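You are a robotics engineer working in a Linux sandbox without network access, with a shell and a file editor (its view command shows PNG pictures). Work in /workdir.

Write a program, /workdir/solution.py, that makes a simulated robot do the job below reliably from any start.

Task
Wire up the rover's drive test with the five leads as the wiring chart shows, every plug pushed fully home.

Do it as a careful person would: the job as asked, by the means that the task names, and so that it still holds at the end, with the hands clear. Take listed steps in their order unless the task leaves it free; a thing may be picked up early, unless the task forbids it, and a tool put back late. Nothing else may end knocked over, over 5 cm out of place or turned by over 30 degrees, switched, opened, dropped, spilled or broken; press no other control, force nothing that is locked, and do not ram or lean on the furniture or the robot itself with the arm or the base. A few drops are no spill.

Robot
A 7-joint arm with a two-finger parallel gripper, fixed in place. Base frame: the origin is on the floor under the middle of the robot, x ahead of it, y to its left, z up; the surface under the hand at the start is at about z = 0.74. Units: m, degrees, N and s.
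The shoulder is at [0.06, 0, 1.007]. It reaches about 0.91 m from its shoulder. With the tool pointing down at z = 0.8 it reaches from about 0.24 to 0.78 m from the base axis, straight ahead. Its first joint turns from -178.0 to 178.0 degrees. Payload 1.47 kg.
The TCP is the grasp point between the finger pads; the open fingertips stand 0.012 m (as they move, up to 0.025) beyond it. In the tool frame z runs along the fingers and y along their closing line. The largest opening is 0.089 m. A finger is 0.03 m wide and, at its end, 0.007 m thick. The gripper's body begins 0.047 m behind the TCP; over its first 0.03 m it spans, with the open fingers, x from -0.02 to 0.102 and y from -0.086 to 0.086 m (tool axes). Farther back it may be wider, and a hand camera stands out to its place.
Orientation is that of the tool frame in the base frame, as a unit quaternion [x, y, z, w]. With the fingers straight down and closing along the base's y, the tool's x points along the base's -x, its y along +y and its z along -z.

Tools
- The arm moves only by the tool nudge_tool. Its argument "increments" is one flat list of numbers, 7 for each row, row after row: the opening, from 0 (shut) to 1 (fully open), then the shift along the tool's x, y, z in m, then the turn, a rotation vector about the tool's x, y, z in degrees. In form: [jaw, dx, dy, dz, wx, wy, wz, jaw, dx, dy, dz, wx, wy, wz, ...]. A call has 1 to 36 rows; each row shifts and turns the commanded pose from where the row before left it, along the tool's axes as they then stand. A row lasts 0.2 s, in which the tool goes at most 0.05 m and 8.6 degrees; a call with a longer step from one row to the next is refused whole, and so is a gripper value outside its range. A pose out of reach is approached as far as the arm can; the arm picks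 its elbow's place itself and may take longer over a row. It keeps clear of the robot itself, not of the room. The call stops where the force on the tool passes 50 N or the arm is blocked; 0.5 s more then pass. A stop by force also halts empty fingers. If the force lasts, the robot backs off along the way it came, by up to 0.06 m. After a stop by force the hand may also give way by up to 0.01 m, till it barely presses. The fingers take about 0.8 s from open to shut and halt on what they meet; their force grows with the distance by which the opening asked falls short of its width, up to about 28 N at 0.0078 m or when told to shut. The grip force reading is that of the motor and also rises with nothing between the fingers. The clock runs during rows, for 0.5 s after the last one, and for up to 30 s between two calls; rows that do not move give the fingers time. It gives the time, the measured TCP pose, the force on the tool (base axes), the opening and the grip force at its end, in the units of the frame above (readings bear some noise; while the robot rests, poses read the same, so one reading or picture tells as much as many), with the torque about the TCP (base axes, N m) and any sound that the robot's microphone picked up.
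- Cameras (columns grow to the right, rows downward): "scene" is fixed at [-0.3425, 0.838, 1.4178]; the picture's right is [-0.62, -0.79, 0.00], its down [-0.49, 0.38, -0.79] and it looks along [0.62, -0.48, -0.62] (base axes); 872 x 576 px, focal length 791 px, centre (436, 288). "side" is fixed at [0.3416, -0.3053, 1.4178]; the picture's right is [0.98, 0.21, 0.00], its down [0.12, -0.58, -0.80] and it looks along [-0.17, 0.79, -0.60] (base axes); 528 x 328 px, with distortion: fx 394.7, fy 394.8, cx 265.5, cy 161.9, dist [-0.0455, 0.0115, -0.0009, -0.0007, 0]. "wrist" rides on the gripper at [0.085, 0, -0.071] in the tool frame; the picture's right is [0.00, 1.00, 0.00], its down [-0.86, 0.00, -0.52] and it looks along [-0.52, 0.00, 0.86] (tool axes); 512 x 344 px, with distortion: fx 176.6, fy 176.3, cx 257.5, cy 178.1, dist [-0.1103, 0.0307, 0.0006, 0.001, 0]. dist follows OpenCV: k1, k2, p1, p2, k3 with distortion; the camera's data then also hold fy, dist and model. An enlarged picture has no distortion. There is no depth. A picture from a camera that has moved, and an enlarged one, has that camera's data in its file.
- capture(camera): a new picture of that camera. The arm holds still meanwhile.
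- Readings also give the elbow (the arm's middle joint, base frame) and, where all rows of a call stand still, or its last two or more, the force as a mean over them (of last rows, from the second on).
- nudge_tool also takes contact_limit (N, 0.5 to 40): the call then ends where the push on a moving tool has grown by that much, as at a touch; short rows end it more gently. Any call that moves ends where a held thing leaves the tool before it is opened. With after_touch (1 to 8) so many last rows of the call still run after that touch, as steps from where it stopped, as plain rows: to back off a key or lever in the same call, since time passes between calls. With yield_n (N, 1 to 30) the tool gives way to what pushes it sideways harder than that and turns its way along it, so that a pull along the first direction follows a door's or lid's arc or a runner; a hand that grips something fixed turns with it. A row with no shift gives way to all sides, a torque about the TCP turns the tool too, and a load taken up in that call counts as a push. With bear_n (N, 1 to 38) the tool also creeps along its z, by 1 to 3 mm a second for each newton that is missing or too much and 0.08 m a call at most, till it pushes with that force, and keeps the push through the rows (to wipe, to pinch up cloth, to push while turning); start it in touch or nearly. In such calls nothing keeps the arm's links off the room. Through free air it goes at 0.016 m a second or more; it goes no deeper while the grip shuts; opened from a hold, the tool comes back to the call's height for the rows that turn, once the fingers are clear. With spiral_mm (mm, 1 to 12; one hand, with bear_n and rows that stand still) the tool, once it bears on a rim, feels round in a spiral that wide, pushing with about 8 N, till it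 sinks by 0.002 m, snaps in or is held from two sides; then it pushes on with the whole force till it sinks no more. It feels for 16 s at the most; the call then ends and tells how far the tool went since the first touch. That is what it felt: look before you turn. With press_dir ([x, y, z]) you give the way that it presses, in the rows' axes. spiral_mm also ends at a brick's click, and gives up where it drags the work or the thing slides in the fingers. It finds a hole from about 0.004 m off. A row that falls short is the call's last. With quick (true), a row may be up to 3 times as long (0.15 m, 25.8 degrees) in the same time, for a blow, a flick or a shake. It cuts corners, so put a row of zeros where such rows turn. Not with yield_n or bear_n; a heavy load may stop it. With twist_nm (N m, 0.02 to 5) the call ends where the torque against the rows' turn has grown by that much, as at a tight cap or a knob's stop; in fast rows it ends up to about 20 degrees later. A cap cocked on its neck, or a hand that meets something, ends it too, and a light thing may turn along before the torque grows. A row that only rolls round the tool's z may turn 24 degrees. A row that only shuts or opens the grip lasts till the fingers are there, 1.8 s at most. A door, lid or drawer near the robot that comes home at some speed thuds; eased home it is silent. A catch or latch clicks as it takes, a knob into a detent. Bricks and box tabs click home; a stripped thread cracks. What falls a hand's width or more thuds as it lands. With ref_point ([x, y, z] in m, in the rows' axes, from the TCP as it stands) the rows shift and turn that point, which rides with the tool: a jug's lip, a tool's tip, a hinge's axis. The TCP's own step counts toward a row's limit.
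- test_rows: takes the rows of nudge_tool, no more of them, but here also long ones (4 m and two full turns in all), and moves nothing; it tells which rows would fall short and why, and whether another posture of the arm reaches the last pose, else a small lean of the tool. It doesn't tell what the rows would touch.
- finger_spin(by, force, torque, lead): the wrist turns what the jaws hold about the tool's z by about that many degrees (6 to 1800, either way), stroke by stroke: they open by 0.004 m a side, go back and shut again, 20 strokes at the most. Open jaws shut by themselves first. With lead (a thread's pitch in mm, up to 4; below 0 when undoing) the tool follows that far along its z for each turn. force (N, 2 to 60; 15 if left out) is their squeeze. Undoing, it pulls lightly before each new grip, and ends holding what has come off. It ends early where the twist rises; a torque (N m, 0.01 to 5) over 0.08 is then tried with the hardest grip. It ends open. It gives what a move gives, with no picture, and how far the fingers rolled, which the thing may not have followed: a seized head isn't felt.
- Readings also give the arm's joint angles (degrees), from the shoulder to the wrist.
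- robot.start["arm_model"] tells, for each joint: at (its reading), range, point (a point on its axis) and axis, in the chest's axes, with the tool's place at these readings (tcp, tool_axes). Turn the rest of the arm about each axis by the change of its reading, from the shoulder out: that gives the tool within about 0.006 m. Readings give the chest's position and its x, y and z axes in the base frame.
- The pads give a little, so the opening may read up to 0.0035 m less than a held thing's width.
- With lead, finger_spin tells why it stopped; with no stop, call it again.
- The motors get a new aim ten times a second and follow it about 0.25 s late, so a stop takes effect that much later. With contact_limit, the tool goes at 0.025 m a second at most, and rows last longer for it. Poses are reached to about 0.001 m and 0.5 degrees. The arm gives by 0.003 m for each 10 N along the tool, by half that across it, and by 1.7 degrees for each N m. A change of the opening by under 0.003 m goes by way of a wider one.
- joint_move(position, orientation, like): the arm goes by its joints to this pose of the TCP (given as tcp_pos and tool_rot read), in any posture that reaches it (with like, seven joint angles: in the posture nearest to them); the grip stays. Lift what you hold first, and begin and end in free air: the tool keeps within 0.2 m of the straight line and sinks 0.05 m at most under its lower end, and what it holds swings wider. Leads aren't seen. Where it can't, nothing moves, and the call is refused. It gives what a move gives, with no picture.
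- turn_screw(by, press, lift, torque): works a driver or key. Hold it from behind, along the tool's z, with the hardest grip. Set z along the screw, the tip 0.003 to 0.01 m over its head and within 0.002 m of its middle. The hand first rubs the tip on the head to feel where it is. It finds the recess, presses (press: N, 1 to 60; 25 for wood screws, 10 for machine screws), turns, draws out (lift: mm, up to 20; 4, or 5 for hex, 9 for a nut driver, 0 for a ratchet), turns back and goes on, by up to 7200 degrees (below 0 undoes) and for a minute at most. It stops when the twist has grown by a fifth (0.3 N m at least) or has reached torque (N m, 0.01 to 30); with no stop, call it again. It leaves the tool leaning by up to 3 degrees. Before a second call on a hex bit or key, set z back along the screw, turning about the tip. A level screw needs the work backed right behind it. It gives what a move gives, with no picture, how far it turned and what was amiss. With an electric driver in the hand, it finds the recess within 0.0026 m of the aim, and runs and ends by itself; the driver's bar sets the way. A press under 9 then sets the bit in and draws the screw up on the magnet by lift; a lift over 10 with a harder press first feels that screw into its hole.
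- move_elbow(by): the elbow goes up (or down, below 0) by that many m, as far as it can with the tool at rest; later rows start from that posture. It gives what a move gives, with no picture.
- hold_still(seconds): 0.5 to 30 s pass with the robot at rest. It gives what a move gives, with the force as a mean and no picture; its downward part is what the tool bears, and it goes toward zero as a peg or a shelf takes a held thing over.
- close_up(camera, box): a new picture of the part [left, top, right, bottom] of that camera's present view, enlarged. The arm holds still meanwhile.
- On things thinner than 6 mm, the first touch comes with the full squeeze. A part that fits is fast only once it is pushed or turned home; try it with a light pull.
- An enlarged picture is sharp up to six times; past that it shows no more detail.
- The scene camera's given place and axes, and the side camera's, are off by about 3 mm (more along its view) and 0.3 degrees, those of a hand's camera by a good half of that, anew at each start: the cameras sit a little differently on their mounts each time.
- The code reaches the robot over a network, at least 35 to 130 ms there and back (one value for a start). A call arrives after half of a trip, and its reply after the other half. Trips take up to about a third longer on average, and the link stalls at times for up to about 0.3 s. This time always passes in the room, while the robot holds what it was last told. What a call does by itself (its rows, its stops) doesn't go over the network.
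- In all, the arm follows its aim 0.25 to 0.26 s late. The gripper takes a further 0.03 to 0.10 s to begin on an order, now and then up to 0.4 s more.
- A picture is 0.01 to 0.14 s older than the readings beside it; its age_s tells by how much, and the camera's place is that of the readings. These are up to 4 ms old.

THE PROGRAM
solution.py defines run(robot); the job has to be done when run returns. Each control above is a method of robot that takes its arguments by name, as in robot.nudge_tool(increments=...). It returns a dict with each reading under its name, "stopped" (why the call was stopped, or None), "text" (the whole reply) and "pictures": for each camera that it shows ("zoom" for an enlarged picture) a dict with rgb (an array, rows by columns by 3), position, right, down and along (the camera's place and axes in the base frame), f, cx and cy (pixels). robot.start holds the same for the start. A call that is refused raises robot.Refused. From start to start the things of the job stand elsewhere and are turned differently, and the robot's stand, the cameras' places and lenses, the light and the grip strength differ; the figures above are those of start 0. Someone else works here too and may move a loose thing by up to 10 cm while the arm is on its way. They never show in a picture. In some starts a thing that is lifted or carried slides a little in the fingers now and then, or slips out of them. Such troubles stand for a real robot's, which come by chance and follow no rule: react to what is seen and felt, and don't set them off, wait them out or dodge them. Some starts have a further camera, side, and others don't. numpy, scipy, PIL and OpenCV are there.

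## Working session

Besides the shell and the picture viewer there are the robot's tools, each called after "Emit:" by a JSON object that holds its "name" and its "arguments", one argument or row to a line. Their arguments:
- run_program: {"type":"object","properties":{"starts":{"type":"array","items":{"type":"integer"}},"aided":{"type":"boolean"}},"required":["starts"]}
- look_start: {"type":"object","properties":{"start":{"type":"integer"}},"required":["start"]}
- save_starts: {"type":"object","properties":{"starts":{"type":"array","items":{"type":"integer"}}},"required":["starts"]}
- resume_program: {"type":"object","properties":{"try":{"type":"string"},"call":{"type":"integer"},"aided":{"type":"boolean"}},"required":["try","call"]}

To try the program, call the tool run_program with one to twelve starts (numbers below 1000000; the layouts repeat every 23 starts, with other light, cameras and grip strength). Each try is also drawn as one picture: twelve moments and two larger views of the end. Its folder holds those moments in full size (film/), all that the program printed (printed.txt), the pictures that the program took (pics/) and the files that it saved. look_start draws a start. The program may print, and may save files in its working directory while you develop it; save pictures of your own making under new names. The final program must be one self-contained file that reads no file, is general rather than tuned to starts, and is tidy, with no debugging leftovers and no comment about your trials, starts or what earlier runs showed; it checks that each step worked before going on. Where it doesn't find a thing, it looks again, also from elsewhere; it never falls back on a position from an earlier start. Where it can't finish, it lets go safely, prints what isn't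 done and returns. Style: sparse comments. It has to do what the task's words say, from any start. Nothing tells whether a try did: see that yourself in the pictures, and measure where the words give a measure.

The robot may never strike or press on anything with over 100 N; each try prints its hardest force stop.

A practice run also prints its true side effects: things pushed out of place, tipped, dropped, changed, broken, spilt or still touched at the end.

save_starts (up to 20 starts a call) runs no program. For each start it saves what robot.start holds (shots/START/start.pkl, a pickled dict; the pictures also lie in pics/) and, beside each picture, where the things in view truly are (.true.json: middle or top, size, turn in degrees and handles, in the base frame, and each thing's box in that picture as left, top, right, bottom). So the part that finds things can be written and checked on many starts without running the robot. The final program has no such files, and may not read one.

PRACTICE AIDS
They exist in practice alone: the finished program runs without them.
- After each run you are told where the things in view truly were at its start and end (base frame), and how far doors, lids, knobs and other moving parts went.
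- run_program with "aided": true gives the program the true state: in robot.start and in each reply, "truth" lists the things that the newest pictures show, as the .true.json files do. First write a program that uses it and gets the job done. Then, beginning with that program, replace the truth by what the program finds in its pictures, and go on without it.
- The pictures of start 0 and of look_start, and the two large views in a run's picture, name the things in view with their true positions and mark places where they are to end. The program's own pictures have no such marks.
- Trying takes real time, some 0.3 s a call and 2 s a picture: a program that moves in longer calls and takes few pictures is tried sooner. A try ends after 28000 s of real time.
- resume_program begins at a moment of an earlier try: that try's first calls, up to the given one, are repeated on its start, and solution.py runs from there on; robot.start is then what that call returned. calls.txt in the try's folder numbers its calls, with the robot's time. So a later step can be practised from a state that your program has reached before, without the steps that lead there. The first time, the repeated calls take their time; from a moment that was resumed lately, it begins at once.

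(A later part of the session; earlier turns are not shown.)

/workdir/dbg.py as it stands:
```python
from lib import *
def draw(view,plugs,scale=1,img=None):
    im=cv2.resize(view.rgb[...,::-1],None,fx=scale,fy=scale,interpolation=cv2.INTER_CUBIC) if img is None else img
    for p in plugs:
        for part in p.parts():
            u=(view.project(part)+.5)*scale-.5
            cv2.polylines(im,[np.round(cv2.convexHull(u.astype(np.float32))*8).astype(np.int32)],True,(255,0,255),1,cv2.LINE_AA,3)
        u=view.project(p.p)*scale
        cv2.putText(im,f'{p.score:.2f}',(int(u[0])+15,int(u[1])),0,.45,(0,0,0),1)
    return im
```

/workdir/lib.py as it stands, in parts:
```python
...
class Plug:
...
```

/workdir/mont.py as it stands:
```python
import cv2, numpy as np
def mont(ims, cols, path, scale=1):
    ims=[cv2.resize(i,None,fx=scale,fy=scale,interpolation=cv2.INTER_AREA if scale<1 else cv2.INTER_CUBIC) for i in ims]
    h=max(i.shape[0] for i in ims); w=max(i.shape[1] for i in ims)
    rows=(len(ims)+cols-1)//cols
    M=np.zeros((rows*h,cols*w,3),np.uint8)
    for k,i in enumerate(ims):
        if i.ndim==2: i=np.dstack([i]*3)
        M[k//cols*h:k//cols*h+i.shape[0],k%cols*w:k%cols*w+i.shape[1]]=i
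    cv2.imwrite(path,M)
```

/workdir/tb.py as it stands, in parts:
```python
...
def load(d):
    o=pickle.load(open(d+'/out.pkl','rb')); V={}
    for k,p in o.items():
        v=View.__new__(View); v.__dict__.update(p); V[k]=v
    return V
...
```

Emit:
{"name": "run_program", "arguments": {
  "starts": [6]
}}

```text
start 6: the program ran to its end; ended at 362 s after 303 calls; force stops 0; side effects: none; picture: runs/009_start6/film.png
truly, at the start (base frame, m): yellow motor lead middle [0.211, 0.471, 0.743]; yellow motor plug middle [0.242, 0.579, 0.746], turned -40.0 degrees; yellow motor plug middle [0.311, 0.521, 0.746], turned -40.0 degrees; red power lead middle [0.306, 0.389, 0.743]; red power plug middle [0.349, 0.492, 0.746], turned -46.0 degrees; red power plug middle [0.411, 0.427, 0.746], turned -46.0 degrees; white data lead middle [0.365, 0.24, 0.743]; white data plug middle [0.421, 0.337, 0.746], turned -53.0 degrees; white data plug middle [0.475, 0.264, 0.746], turned -53.0 degrees; blue network lead middle [0.503, 0.163, 0.743]; blue network plug middle [0.551, 0.266, 0.746], turned -48.0 degrees; blue network plug middle [0.611, 0.199, 0.746], turned -48.0 degrees; yellow motor lead middle [0.649, 0.023, 0.743]; yellow motor plug middle [0.643, 0.135, 0.746], turned -21.0 degrees; yellow motor plug middle [0.727, 0.103, 0.746], turned -21.0 degrees
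truly, at the end (base frame, m): yellow motor lead middle [0.292, 0.438, 0.75]; yellow motor plug middle [0.245, 0.577, 0.746], turned -4.0 degrees; yellow motor plug middle [0.425, 0.459, 0.772], turned -45.0 degrees; red power lead middle [0.341, 0.381, 0.751]; red power plug middle [0.349, 0.492, 0.746], turned -38.0 degrees; red power plug middle [0.457, 0.427, 0.772], turned -46.0 degrees; white data lead middle [0.374, 0.291, 0.743]; white data plug middle [0.463, 0.376, 0.746], turned -67.0 degrees; white data plug middle [0.478, 0.266, 0.746], turned -67.0 degrees; blue network lead middle [0.564, 0.142, 0.75]; blue network plug middle [0.64, 0.237, 0.772], turned -49.0 degrees; blue network plug middle [0.615, 0.197, 0.746], turned -13.0 degrees; yellow motor lead middle [0.649, 0.023, 0.743]; yellow motor plug middle [0.643, 0.135, 0.746], turned -21.0 degrees; yellow motor plug middle [0.727, 0.103, 0.746], turned -21.0 degrees; wiring chart middle [0.612, 0.669, 0.873], turned -31.0 degrees
.85] [-5.16 -0.91 -2.4 ] {}
   20 [12.56 -0.05 -4.92] [-6.01  1.07 -2.  ] {}
   21 [12.89 -0.09 -4.92] [-7.14  0.08 -3.4 ] {}
   22 [13.91  0.14 -5.26] [-9.12  0.22 -2.1 ] {}
   23 [14.66  0.12 -5.32] [-7.07  0.86 -5.  ] {}
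   24 [14.94  0.05 -5.22] [-9.4   1.78 -2.5 ] {}
   25 [14.95  0.08 -5.29] [-12.44   1.57  -0.6 ] {}
gap: 0.0158
grasp_force: 28.0
joint angles: [-134.4, -50.6, 146.2, 77.0, 25.3, 66.1, 143.4]
elbow: [0.259, 0.1591, 1.1586]
joints allow a turn about the tool's z of: [40.0, -330.0]
chest position: [-0.0003, -0.0002, 1.007]
chest axes: [[1.0, 0.0, 0.0002], [0.0, 1.0, 0.0001], [-0.0002, -0.0001, 1.0]]
stand [ -65.2    3.1  123.9  120.3   -3.5   61.4 -164.4]
motor fit 1.0 [-50.97 195.61   6.37] [-0.34 -0.77]
[-1.2  -0.93 -0.84] None
gap 0.0166 27.9 [0.6, 0.8, -0.5]
hand 0.92 0.04183290288849967 [ 1.86  0.68 -1.33] [ 0.6  -1.45  0.28] [0.2, -1.3, -0.6] 0.0166
   0 [-2.64 -0.33  0.68] [-0.49  0.07  0.2 ] {}
   1 [-1.23 -0.48  0.58] [ 0.21 -0.21  1.  ] {}
   2 [ 0.12 -0.55  0.68] [-0.14 -0.42  0.  ] {}
   3 [ 0.12 -0.55  0.68] [ 0.35 -0.07 -0.1 ] {}
   4 [ 1.6  -0.9   0.48] [ 0.14 -0.    0.  ] {}
   5 [ 2.04 -0.15 -0.11] [ 2.26  0.14 -5.  ] {}
   6 [ 2.88 -0.44 -0.41] [-1.77 -0.49 -0.5 ] {}
   7 [ 3.87 -0.44 -0.11] [-2.9  0.5 -1.4] {}
   8 [ 3.97 -0.42 -0.17] [-5.37  0.01 -1.  ] {}
   9 [ 5.34 -0.12 -0.13] [-4.53  0.43 -0.7 ] {}
   10 [ 6.26 -0.05 -0.23] [-5.94  0.01 -1.4 ] {}
   11 [ 6.63 -0.07 -0.22] [-6.65 -0.28 -0.1 ] {}
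   12 [ 6.77 -0.07 -0.22] [-7.78  0.15 -0.7 ] {}
   13 [ 7.36 -0.27 -0.28] [-9.12  0.36  0.4 ] {}
   14 [ 7.57 -0.34 -0.28] [-10.61   0.01   1.7 ] {}
   15 [ 8.33 -0.32 -0.41] [-11.95  -0.34   3.3 ] {}
   16 [ 9.84 -0.34 -0.38] [-10.61   1.14   1.2 ] {}
   17 [10.76 -0.13 -0.48] [-11.1    0.08   1.1 ] {'heard': 'snap'}
   18 [11.75 -0.13 -0.58] [-10.61  -0.7    1.5 ] {}
   19 [11.8  -0.11 -0.51] [-14.92  -0.2    4.  ] {}
   20 [11.8  -0.11 -0.51] [-15.27  -1.12   3.2 ] {}
   21 [11.82 -0.1  -0.57] [-19.02   0.09   5.3 ] {}
   22 [11.78 -0.14 -0.53] [-19.66  -0.69   5.5 ] {}
   23 [11.79 -0.1  -0.62] [-22.63  -1.39   7.2 ] {}
   24 [11.82 -0.09 -0.68] [-23.97   0.38   7.7 ] {}
   25 [11.97 -0.04 -1.07] [-25.24  -0.33   7.7 ] {}
gap: 0.0166
grasp_force: 28.1
joint angles: [-123.3, -30.4, 174.7, 107.3, 3.1, 37.1, -175.3]
elbow: [0.1737, 0.1591, 1.2315]
joints allow a turn about the tool's z of: [360.0, 0.0]
chest position: [-0.0006, -0.0006, 1.007]
chest axes: [[1.0, 0.0, 0.0005], [0.0, 1.0, 0.0005], [-0.0005, -0.0005, 1.0]]
```

```bash
cd /workdir; head -125 runs/009_start6/printed.txt | grep -vE "^(chest|elbow|joints a|grasp_f|gap:|finger|moment|contact)" | cut -c1-150;  python3 - <<'E'
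from tb import *
from dbg import *
from mont import *
V=load('runs/009_start6')
ims=[draw(v,[Plug(*v.plug)] if hasattr(v,'plug') else []) for v in V.values()]
mont(ims,4,'v/a.png',0.9)
E
```

```text
[2, 2, 2, 3, 3, 3, 2, 2, 3, 2, 2, 1] True [0.49 0.42 0.74] 45.05 [ 1.8  0.1 -4.2  1.3  1.1 -0.5] 0.09 [ 291.7  200.8  152.7   70.8   24.8  -21.2  -67.
stand [  31.1   -1.3   26.5  119.3    0.7   62.2 -167.6]
data fit 1.0 [-103.83  -12.52    6.68] [0.08 0.75]
[-0.19 -0.83 -0.24] None
gap 0.017 28.5 [0.1, -0.1, 0.1]
hand 0.36 0.07640032111973319 [37.31 -0.37  1.75] [ -0.59 -28.43   0.12] [0.4, 0.6, -0.7] 0.017
   0 [-3.06  0.66 -0.96] [ 0.14 -0.57  0.2 ] {}
   1 [-1.58  0.16 -1.06] [-0.07 -1.63  0.7 ] {}
   2 [-0.1   0.09 -1.26] [ 0.99 -1.42 -0.6 ] {}
   3 [-0.1   0.09 -1.16] [ 0.99 -1.27  1.5 ] {}
   4 [ 1.32 -0.05 -0.06] [-0.64  0.21  0.6 ] {}
   5 [ 2.66 -0.27 -0.06] [-0.28 -0.57 -0.7 ] {}
   6 [ 3.3   0.37 -0.26] [ 0.14 -0.    0.6 ] {}
   7 [4.29 0.08 0.04] [-0.14 -0.71  1.  ] {}
   8 [ 5.77 -0.13 -0.16] [ 0.42 -1.27  1.1 ] {}
   9 [ 5.77 -0.13 -0.06] [ 0.35 -0.92  0.7 ] {}
   10 [ 7.26 -0.2  -0.26] [ 0.49 -0.92  0.7 ] {}
   11 [ 7.97  0.51 -0.26] [-0.28 -0.85  0.5 ] {}
   12 [ 9.31  0.57 -0.26] [-0.5  -2.05  0.  ] {}
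   13 [10.65  0.5  -0.46] [-0.5  -1.63  0.7 ] {}
   14 [10.65  0.5  -0.46] [-0.21 -0.64  1.2 ] {}
   15 [12.    0.29 -0.36] [ 0.28 -0.71  0.  ] {}
   16 [13.48  0.22  0.04] [ 0.92 -1.2   0.6 ] {}
   17 [14.47  0.07  0.44] [ 0.71 -0.99  0.7 ] {}
   18 [15.46  0.5   0.44] [-0.07 -1.06  1.3 ] {}
   19 [15.6  -0.21  0.44] [-0.  -1.7  1.8] {}
   20 [16.87 -0.07  0.24] [ 0.14 -1.84  0.1 ] {}
   21 [17.94  0.43  0.04] [-0.85 -0.42  0.9 ] {}
   22 [18.93  0.42  0.64] [-0.85 -1.7   0.8 ] {}
   23 [19.99  0.92  0.94] [ 0.92 -0.5   0.7 ] {}
   24 [20.55  0.07  0.64] [ 0.42 -1.13  0.6 ] {}
   25 [21.82 -0.07  0.64] [-0.99 -0.99  0.6 ] {}
.0, -0.02]
joint angles: [29.8, 47.9, 19.9, 73.3, -14.6, 82.3, -174.1]
stand [ -79.4    2.1  137.7  119.9   -1.8   61.7 -165.9]
power fit 1.0 [-47.41  58.53   7.51] [-3.15 -0.94]
[ 0.19  0.21 -0.44] None
gap 0.0132 27.8 [0.3, -0.6, 1.3]
hand 1.0 0.05147312816718322 [ 2.6   0.78 -1.92] [ 0.89 -5.13  0.09] [0.3, 0.3, -0.8] 0.0125
   0 [-6.56  2.07  1.73] [-0.21 -0.78 -1.2 ] {}
   1 [-5.28  2.06  1.43] [-0.28 -0.28 -0.4 ] {}
   2 [-3.8   1.85  2.43] [-0.21  0.07 -0.5 ] {}
   3 [-3.02  2.77  2.23] [ 0.    0.14 -1.4 ] {}
   4 [-1.32  2.48  2.03] [-0.14 -0.14 -0.5 ] {}
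   5 [-0.62  2.48  2.13] [-0.07  0.07 -0.4 ] {}
   6 [0.51 2.48 2.23] [ 0.35 -1.2  -1.8 ] {}
   7 [1.36 2.62 2.23] [-0.49  0.64 -1.1 ] {}
   8 [2.07 2.48 2.03] [-0.42 -0.14 -0.2 ] {}
   9 [2.35 2.35 1.52] [-3.68  0.14 -0.3 ] {}
   10 [2.33 2.3  1.4 ] [-3.53  1.42 -1.  ] {}
   11 [ 3.73  0.06 -0.6 ] [-2.76 -2.33 -3.5 ] {}
   12 [ 3.84  0.14 -0.57] [-2.05 -2.05 -3.5 ] {}
   13 [ 4.82 -0.08 -0.87] [-4.53 -2.54 -0.6 ] {}
   14 [ 5.03 -0.01 -0.87] [-6.37 -2.54 -0.2 ] {}
   15 [ 5.56 -0.14 -0.63] [-4.81 -2.54 -2.7 ] {}
   16 [ 6.26 -0.14 -0.63] [-7.36 -2.54  0.6 ] {}
   17 [ 6.79 -0.12 -0.59] [-8.91 -2.96 -0.1 ] {}
   18 [ 7.4  -0.24 -0.41] [-11.74  -2.96   1.3 ] {}
   19 [ 7.71 -0.15 -0.47] [-12.52  -2.6    1.6 ] {}
   20 [10.02 -0.17 -0.51] [-7.92 -1.97 -0.7 ] {}
   21 [11.07 -0.   -0.73] [-9.34 -2.11  0.7 ] {'heard': 'snap'}
   22 [11.42 -0.07 -0.73] [-10.18  -2.54  -0.4 ] {}
   23 [11.46 -0.02 -0.77] [-11.32  -2.39   1.3 ] {}
   24 [11.46 -0.02 -0.77] [-12.02  -2.25   1.  ] {}
   25 [11.42 -0.   -0.73] [-15.56  -1.82   2.3 ] {}
joint angles: [-126.6, -29.7, 174.0, 108.7, 1.2, 35.7, -176.4]
stand [-103.7    1.7  136.6  119.6   -1.1   61.7  168. ]
net fit 1.0 [ -63.6  -154.94    6.74] [0.84 0.08]
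[-0.1  -0.8  -0.54] None
gap 0.0158 27.7 [-0.7, 0.0, 0.9]
hand 0.5 0.07327751463050293 [10.06 -0.22 -8.87] [ -0.02 -12.27  -0.59] [0.3, -0.4, 0.5] 0.0158
   0 [-2.43 -0.   -0.01] [ 0.    0.71 -0.5 ] {}
   1 [-1.44  0.56 -0.11] [ 0.64 -0.21  0.1 ] {}
   2 [-0.1   0.35 -0.21] [-0.07 -0.07  0.7 ] {}
   3 [ 0.68  1.27 -0.21] [-0.28  0.    0.2 ] {}
   4 [ 1.53 -0.01 -0.31] [0.35 1.2  1.1 ] {}
   5 [ 2.16  0.77 -0.41] [-0.85  0.43  0.7 ] {}
   6 [ 4.    0.63 -0.11] [ 0.35  0.21 -0.1 ] {}
   7 [ 4.57 -0.36 -0.41] [-0.14  0.99  1.6 ] {}
   8 [ 5.27  0.49 -0.21] [-0.21 -0.07  0.6 ] {}
   9 [ 6.62  0.27 -0.61] [-0.5  -0.07 -0.6 ] {}
   10 [ 8.1   0.2  -0.41] [-0.64  1.2   0.5 ] {}
   11 [ 8.6   0.13 -0.41] [-0.92  0.21  0.4 ] {}
   12 [ 8.88 -0.28 -1.05] [-2.69  0.29  0.8 ] {}
   13 [ 8.89 -0.43 -1.12] [-3.61  0.07  0.2 ] {}
   14 [ 8.89 -0.57 -1.12] [-4.38  0.43  0.2 ] {}
   15 [ 9.24 -0.66 -1.88] [-6.36  0.15 -0.6 ] {}
   16 [ 9.6  -0.46 -2.86] [-5.44  0.64 -1.4 ] {}
   17 [10.16 -0.04 -3.56] [-5.87  0.08 -1.  ] {}
   18 [11.77  0.28 -4.85] [-2.62 -0.21 -4.  ] {}
   19 [12.19  0.35 -4.85] [-5.16 -0.91 -2.4 ] {}
   20 [12.56 -0.05 -4.92] [-6.01  1.07 -2.  ] {}
   21 [12.89 -0.09 -4.92] [-7.14  0.08 -3.4 ] {}
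   22 [13.91  0.14 -5.26] [-9.12  0.22 -2.1 ] {}
   23 [14.66  0.12 -5.32] [-7.07  0.86 -5.  ] {}
   24 [14.94  0.05 -5.22] [-9.4   1.78 -2.5 ] {}
   25 [14.95  0.08 -5.29] [-12.44   1.57  -0.6 ] {}
joint angles: [-134.4, -50.6, 146.2, 77.0, 25.3, 66.1, 143.4]
stand [ -65.2    3.1  123.9  120.3   -3.5   61.4 -164.4]
motor fit 1.0 [-50.97 195.61   6.37] [-0.34 -0.77]
[-1.2  -0.93 -0.84] None
gap 0.0166 27.9 [0.6, 0.8, -0.5]
hand 0.92 0.04183290288849967 [ 1.86  0.68 -1.33] [ 0.6  -1.45  0.28] [0.2, -1.3, -0.6] 0.0166
   0 [-2.64 -0.33  0.68] [-0.49  0.07  0.2 ] {}
   1 [-1.23 -0.48  0.58] [ 0.21 -0.21  1.  ] {}
   2 [ 0.12 -0.55  0.68] [-0.14 -0.42  0.  ] {}
   3 [ 0.12 -0.55  0.68] [ 0.35 -0.07 -0.1 ] {}
```

View /workdir/v/a.png

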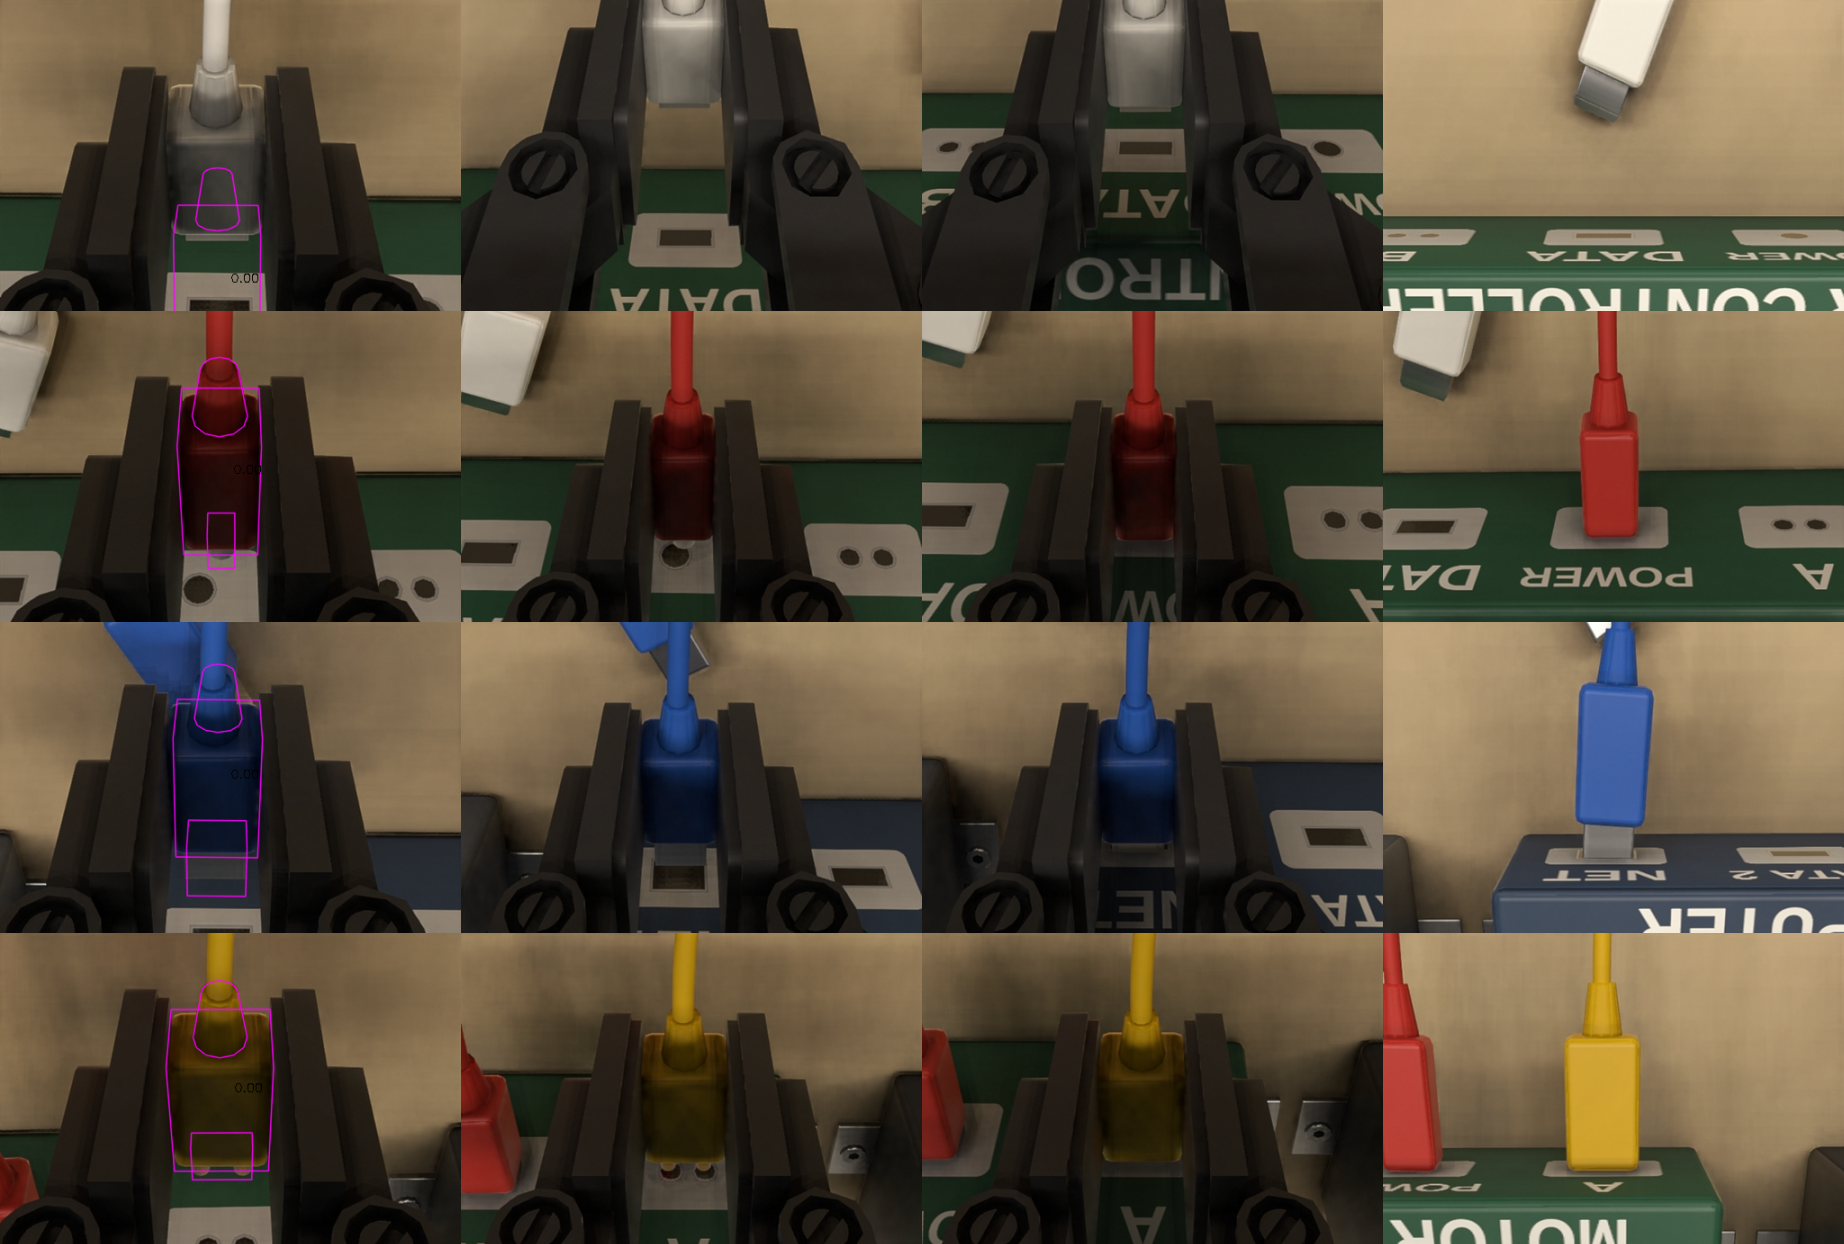

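```bash
cd /workdir && ls && cat base.py kin.py arm.py
```

```text
arm.py
base.py
dbg.py
dims.py
exp.py
job.py
kin.py
lib.py
mk.sh
mont.py
pics
plates.py
plugs.py
runs
see.py
shots
showpk.py
solution.py
start0
tb.py
v
import math
import time

import cv2
import numpy as np
from scipy.optimize import least_squares
from scipy.spatial.transform import Rotation as Rot

UP = np.array([0.0, 0.0, 1.0])
TABLE = 0.74
SOCKET_HEIGHT = 0.032


def unit(v):
    v = np.asarray(v, float)
    return v / np.linalg.norm(v)


def tool_axes(heading, lean=0.0):
    """Fingers down, camera behind the heading, fingertips leaning ahead by lean degrees."""
    h = unit([heading[0], heading[1], 0.0])
    c, s = math.cos(math.radians(lean)), math.sin(math.radians(lean))
    z = h * s - UP * c
    x = -h * c - UP * s
    return np.column_stack([x, np.cross(z, x), z])


class View:
    """A picture with its camera; enlarged pictures have no distortion."""

    def __init__(self, pic):
        self.rgb = pic["rgb"]
        self.c = np.array(pic["position"], float)
        self.R = Rot.from_matrix(np.column_stack([pic["right"], pic["down"], pic["along"]])).as_matrix()
        self.K = np.array([[pic["f"], 0, pic["cx"]], [0, pic.get("fy", pic["f"]), pic["cy"]], [0, 0, 1.0]])
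        self.dist = np.array(pic["dist"], float) if "dist" in pic else None

    def project(self, P):
        q = (np.asarray(P, float) - self.c) @ self.R
        z = np.maximum(q[..., 2], 1e-6)
        x, y = q[..., 0] / z, q[..., 1] / z
        if self.dist is not None:
            k1, k2, p1, p2, k3 = self.dist
            r2 = np.minimum(x * x + y * y, 50.0)
            g = 1 + r2 * (k1 + r2 * (k2 + r2 * k3))
            x, y = x * g + 2 * p1 * x * y + p2 * (r2 + 2 * x * x), y * g + 2 * p2 * x * y + p1 * (r2 + 2 * y * y)
        return np.stack([x * self.K[0, 0] + self.K[0, 2], y * self.K[1, 1] + self.K[1, 2]], -1)


def wrap(angle):
    return (angle + math.pi) % (2 * math.pi) - math.pi


def corrected(view, error):
    return view.c + view.R @ error[:3], view.R @ Rot.from_rotvec(error[3:]).as_matrix()


def turn_between(R1, R2):
    return math.degrees(Rot.from_matrix(R1.T @ R2).magnitude())


class Kinematics:
    def __init__(self, start):
        m = start["arm_model"]
        self.at, self.range = np.array(m["at"]), np.array(m["range"])
        self.point, self.axis = np.array(m["point"]) + start["chest position"], np.array(m["axis"])
        self.tcp = np.array(start["tcp_pos"])
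        self.axes = Rot.from_quat(start["tool_rot"]).as_matrix()

    def forward(self, q):
        p, R = self.tcp, self.axes
        turns = Rot.from_rotvec(self.axis * np.radians(q - self.at)[:, None]).as_matrix()
        for c, T in zip(self.point[::-1], turns[::-1]):
            p, R = c + T @ (p - c), T @ R
        return p, R

    def solve(self, p, R, like, margin=8.0):
        """The posture nearest to like that reaches a pose, and by how much (mm or degrees) it misses."""
        def miss(q):
            fp, fR = self.forward(q)
            return np.r_[(fp - p) * 1000, Rot.from_matrix(R.T @ fR).as_rotvec(degrees=True) * 2, (q - like) * 0.02]
        lo, hi = self.range[:, 0] + margin, self.range[:, 1] - margin
        fit = least_squares(miss, np.clip(like, lo + 1, hi - 1), bounds=(lo, hi), max_nfev=40)
        return fit.x, np.abs(fit.fun[:6]).max()


class Arm:
    def __init__(self, robot):
        self.robot, self.jaw = robot, 1.0
        self.kin = Kinematics(robot.start)
        self.take(robot.start)
        self.wrist = robot.start["pictures"]["wrist"]
        seen = View(self.wrist)
        self.mount = (seen.c - self.p) @ self.R, self.R.T @ seen.R
        self.lens_error = np.zeros(6)

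    def take(self, reply):
        self.last = reply
        self.p = np.array(reply["tcp_pos"], float)
        self.R = Rot.from_quat(reply["tool_rot"]).as_matrix()
        self.q = np.array(reply["joint angles"], float)
        return reply

    def rows(self, goals, step=0.04, turn=8.0, jaw=None):
        jaw = self.jaw if jaw is None else jaw
        p, R, out = self.p, self.R, []
        for goal, axes in goals:
            w = Rot.from_matrix(R.T @ axes).as_rotvec(degrees=True)
            n = max(1, math.ceil(np.linalg.norm(goal - p) / step), math.ceil(np.linalg.norm(w) / turn))
            d, dR = (goal - p) / n, Rot.from_rotvec(w / n, degrees=True).as_matrix()
            for _ in range(n):
                out.append([jaw, *(R.T @ d), *(w / n)])
                R = R @ dR
            p = goal
        return out

    def run(self, rows, **options):
        for i in range(0, len(rows), 36):
            flat = [float(v) for row in rows[i:i + 36] for v in row]
            reply = self.take(self.robot.nudge_tool(increments=flat, **options))
            if reply["stopped"]:
                break
        self.jaw = rows[-1][0]
        return reply

    def go(self, p, R=None, step=0.04, jaw=None, **options):
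        return self.run(self.rows([(np.asarray(p, float), self.R if R is None else R)], step, jaw=jaw), **options)

    def settle(self, p, R, tol=0.0005, tries=4, **options):
        """Goes to a pose and takes up what the arm falls short by."""
        for _ in range(tries):
            reply = self.go(p, R, step=0.01, **options)
            if reply["stopped"] or (np.linalg.norm(self.p - p) < tol and turn_between(self.R, R) < 0.6):
                break
        return reply

    def posture(self, p, R, side):
        """Joint angles for a pose with the last joint on one side (-1 or 1) of its dead zone."""
        bearing = math.atan2(p[1] - self.kin.point[0][1], p[0] - self.kin.point[0][0])
        turn = math.degrees(wrap(bearing - math.atan2(-R[0, 1], R[1, 1])))
        like = np.array([math.degrees(bearing), 20, 0, 105, 0, 50, np.clip(turn + 180 * side, -165, 165)])
        return self.kin.solve(p, R, like)

    def roll_to(self, angle):
        by = angle - self.q[6]
        n = math.ceil(abs(by) / 20)
        if abs(by) > 3:
            self.run([[self.jaw, 0, 0, 0, 0, 0, by / n]] * n)

    def unwind(self, side):
        """In free air: raises the elbow and brings the last joint to one side of its dead zone."""
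        if abs(self.q[2]) > 20:
            self.roll_to(np.clip(self.q[6], -100, 100))
            self.take(self.robot.move_elbow(by=0.25))
        if self.q[6] * side < 100:
            self.roll_to(130 * side)

    def close_up(self, points):
        """An enlarged hand-camera picture that holds these points."""
        if self.last.get("still") is None:
            self.take(dict(self.robot.hold_still(seconds=0.5), still=True))
        eye = self.R @ self.mount[1]
        whole = View(dict(self.wrist, position=self.p + self.R @ self.mount[0], right=eye[:, 0], down=eye[:, 1], along=eye[:, 2]))
        uv, size = whole.project(np.array(points)), whole.rgb.shape[1::-1]
        lo, hi = np.clip(uv.min(0), 0, np.subtract(size, 24)), np.clip(uv.max(0) + 1, 24, size)
        view = View(self.robot.close_up(camera="wrist", box=[int(v) for v in (*lo, *hi)])["pictures"]["zoom"])
        view.tool_R = view.R @ self.mount[1].T
        view.tool_p = view.c - view.tool_R @ self.mount[0]
        view.c, view.R = corrected(view, self.lens_error)
        return view
```

```bash
cd /workdir && cat see.py plates.py
```

```text
def chroma(rgb, blur=0.7):
    """Log ratios red/green and blue/green, and log brightness."""
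    g = np.log(cv2.GaussianBlur(rgb.astype(np.float32), (0, 0), blur) + 6.0)
    return g[..., 0] - g[..., 1], g[..., 2] - g[..., 1], g[..., 1]


def bench_tint(rgb):
    """The chroma of the bench top in a picture: the reference for all other colours."""
    rg, bg, lum = (m[::2, ::2] for m in chroma(rgb))
    tan = (rg > 0.02) & (rg < 0.35) & (bg - rg < -0.3) & (bg > -0.55) & (lum > 4.2)
    if tan.mean() < 0.03:
        return None
    return np.array([np.median(m[tan]) for m in (rg, bg, lum)])


def lookup(img, uv, outside=0.0):
    shape = uv.shape[:-1]
    flat = np.clip(uv.reshape(-1, 2), -9, 9999).astype(np.float32)
    pad = np.zeros((-len(flat) % 1024, 2), np.float32)
    grid = np.concatenate([flat, pad]).reshape(-1, 1024, 2)
    out = cv2.remap(img, grid, None, cv2.INTER_LINEAR, borderMode=cv2.BORDER_CONSTANT, borderValue=[outside] * 3)
    return out.reshape(-1, *img.shape[2:])[:len(flat)].reshape(*shape, *img.shape[2:])


def frame_axes(angle):
    """Columns: ahead, left, up."""
    return Rot.from_euler("z", angle).as_matrix()


def locate_row(views):
    """Rough place and heading of the controller's front, from the colours of the row of units."""
    pattern = [("green", a, s, z) for a, z in ((0.004, 0.012), (0.008, 0.048)) for s in np.linspace(-0.08, 0.08, 7)]
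    pattern += [("navy", a, s, z) for a, z in ((0.004, 0.012), (0.008, 0.048)) for s in np.linspace(-0.23, -0.13, 5)]
    pattern += [("black", 0.02, s, 0.045) for s in (0.145, 0.17, 0.195)]
    pattern += [("bench", -0.018, s, 0.0) for s in np.linspace(-0.3, 0.25, 8)]
    pattern += [("bench", -0.15, s, 0.0) for s in np.linspace(-0.3, 0.25, 4)]
    weights = {"green": 0.3, "navy": 0.25, "black": 0.1, "bench": 0.35}
    maps = []
    for v in views:
        tint = bench_tint(v.rgb)
        tint = (0.16, -0.28, 4.8) if tint is None else tint
        rg, bg, lum = (m - t for m, t in zip(chroma(v.rgb), tint))
        maps.append({"green": (rg < -0.36) & (bg < 0.26) & (bg > -0.3) & (lum < 0.0),
                     "navy": (rg < -0.17) & (bg > 0.28) & (bg - rg > 0.52) & (lum < -0.3),
                     "black": (lum < -0.7) & (bg > 0.0) & (rg > -0.25),
                     "bench": (np.abs(rg) < 0.1) & (np.abs(bg) < 0.1) & (lum > -0.6)})

    def best(xs, ys, angles):
        X, Y = np.meshgrid(xs, ys)
        layers = {}
        pad = 0.36
        gx, gy = (np.arange(t[0] - pad, t[-1] + pad, 0.004) for t in (xs, ys))
        for kind, _, _, z in pattern:
            if (kind, z) not in layers:
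                P = np.dstack([*np.meshgrid(gx, gy), np.full((len(gy), len(gx)), TABLE + z)])
                hit = sum(lookup(m[kind].astype(np.float32), v.project(P)) for v, m in zip(views, maps))
                layers[kind, z] = cv2.GaussianBlur(hit / len(views), (0, 0), 0.8)
        found = []
        for angle in angles:
            A, hits = frame_axes(angle), {}
            for kind, a, s, z in pattern:
                d = A @ [a, s, 0]
                at = np.dstack([X + d[0] - gx[0], Y + d[1] - gy[0]]) / 0.004
                hits.setdefault(kind, []).append(lookup(layers[kind, z], at))
            score = np.prod([np.mean(hits[k], 0) ** w for k, w in weights.items()], 0)
            i = np.unravel_index(np.argmax(score), score.shape)
            found.append((score[i], X[i], Y[i], angle))
        return max(found)

    _, x, y, angle = best(np.arange(-0.4, 0.9, 0.012), np.arange(-0.9, 0.9, 0.012), np.radians(np.arange(-120, 121, 5)))
    near = np.arange(-0.04, 0.041, 0.002)
    score, x, y, angle = best(x + near, y + near, angle + np.radians(np.arange(-7, 7.1, 0.5)))
    return score, np.array([x, y, TABLE]), angle


def rectify(view, origin, u, v, us, vs):
    """The picture laid on the plane through origin along u (columns) and v (rows)."""
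    P = origin + us[None, :, None] * u + vs[:, None, None] * v
    uv = view.project(P).astype(np.float32)
    h, w = view.rgb.shape[:2]
    seen = (uv[..., 0] > 1) & (uv[..., 0] < w - 2) & (uv[..., 1] > 1) & (uv[..., 1] < h - 2)
    seen &= (P - view.c) @ view.R[:, 2] > 0.01
    return cv2.remap(view.rgb, uv, None, cv2.INTER_CUBIC, borderMode=cv2.BORDER_REPLICATE), seen


def edge_offsets(profiles):
    """Where each row of samples falls most steeply, in samples from its middle, and how steeply."""
    g = profiles[:, :-1] - profiles[:, 1:]
    k = g.argmax(1)
    w = np.clip(g - 0.4 * g.max(1, keepdims=True), 0, None) * (np.abs(np.arange(g.shape[1]) - k[:, None]) <= 6)
    return (w @ np.arange(g.shape[1])) / (w.sum(1) + 1e-9) + 0.5 - g.shape[1] / 2, g.max(1)


def find_plates(view, origin, angle):
    """Socket plates on the units' fronts: kind of hole, and the four corners as directions in the camera."""
    A, res = frame_axes(angle), 0.0002
    mid = (view.c - origin) @ A[:, 1]
    ss, zs = mid + np.arange(-0.2, 0.2, res), np.arange(-0.01, 0.07, res)
    img, seen = rectify(view, origin, A[:, 1], UP, ss, zs)
    grey = cv2.GaussianBlur(img.astype(np.float32).mean(2), (0, 0), 1.0)
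    boxes = []
    for level in 30 * 1.12 ** np.arange(16):
        outlines, tree = cv2.findContours(((grey > level) & seen).astype(np.uint8), cv2.RETR_CCOMP, cv2.CHAIN_APPROX_NONE)
        for i, c in enumerate(outlines):
            x, y, w, h = cv2.boundingRect(c)
            if tree[0, i, 3] >= 0 or tree[0, i, 2] < 0 or not (0.022 < w * res < 0.031 and 0.016 < h * res < 0.024):
                continue
            if cv2.contourArea(c) > 0.85 * w * h and seen[max(y - 6, 0):y + h + 6, max(x - 6, 0):x + w + 6].all():
                if all(abs(x - b[0]) > 30 for b in boxes):
                    boxes.append((x, y, w, h))
    plates = []
    for x, y, w, h in boxes:
        centre, lines, rough = np.array([x + (w - 1) / 2, y + (h - 1) / 2]), [], 0
        for n, reach, span in (((1, 0), w, h), ((0, 1), h, w), ((-1, 0), w, h), ((0, -1), h, w)):
            n = np.array(n, float)
            t = np.array([-n[1], n[0]])
            along = np.arange(-span / 2 + 18, span / 2 - 18)
            at = centre + along[:, None, None] * t + (reach / 2 - 2 + np.arange(-12, 13))[None, :, None] * n
            off = edge_offsets(lookup(grey, at))[0] + reach / 2 - 2
            slope, dist = np.polyfit(along, off, 1)
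            rough = max(rough, np.std(off - dist - slope * along))
            lines.append((n - slope * t, dist))
        if rough > 1.0:
            continue
        corners = np.array([centre + np.linalg.solve([a[0], b[0]], [a[1], b[1]]) for a, b in zip(lines, lines[1:] + lines[:1])])
        P = origin + (ss[0] + corners[:, :1] * res) * A[:, 1] + (zs[0] + corners[:, 1:] * res) * UP
        inner = grey[y + 12:y + h - 12, x + 15:x + w - 15]
        dark = inner < 0.5 * (np.percentile(inner, 85) + np.percentile(inner, 3))
        rows, cols = np.nonzero(dark)
        wide, high = (np.subtract(*np.percentile(k, [99, 1])) * res for k in (cols, rows))
        solid = dark[:, int(cols.mean()) - 1:int(cols.mean()) + 2].mean(1).sum() * res
        kind = "power" if wide < 0.008 else "motor" if solid < 0.002 else "net" if high > 0.007 else "data"
        q = (P - view.c) @ view.R
        plates.append({"kind": kind, "rays": q / np.linalg.norm(q, axis=1, keepdims=True), "view": view,
                       "at": (P.mean(0) - origin) @ A, "hole": (wide, high), "size": np.abs(corners[0] - corners[2]) * res})
    return plates


def group_plates(sightings):
    groups = []
    for s in sorted(sightings, key=lambda s: -s["at"][1]):
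        if groups and groups[-1][-1]["at"][1] - s["at"][1] < 0.018:
            groups[-1].append(s)
        else:
            groups.append([s])
    return groups


def fit_row(groups, origin, angle):
    """The plane of the plates, their places in it and the hand camera's mounting error, from all sightings."""
    signs = np.array([[1, 1], [-1, 1], [-1, -1], [1, -1]]) / 2

    def misses(x):
        A = frame_axes(angle + x[6] * 0.001)
        out = [x[:6] / np.repeat([1.7, 3.0], 3) * 0.5]
        for left, group in zip(x[10:], groups):
            corners = origin + np.column_stack([np.full(4, x[7]), left + signs[:, 0] * x[8], SOCKET_HEIGHT * 1000 + signs[:, 1] * x[9]]) @ A.T * 0.001
            for s in group:
                c, R = corrected(s["view"], x[:6] * 0.001)
                out.append(np.cross((corners - c) @ R, s["rays"]).ravel() * 1000)
        return np.concatenate(out)

    start = np.r_[np.zeros(8), 28, 19, [g[0]["at"][1] * 1000 for g in groups]]
    fit = least_squares(misses, start, loss="soft_l1", f_scale=0.5)
    x = fit.x * 0.001
    return origin + frame_axes(angle + x[6])[:, 0] * x[7], angle + x[6], x[10:], x[:6], fit.fun[6:].std()
```

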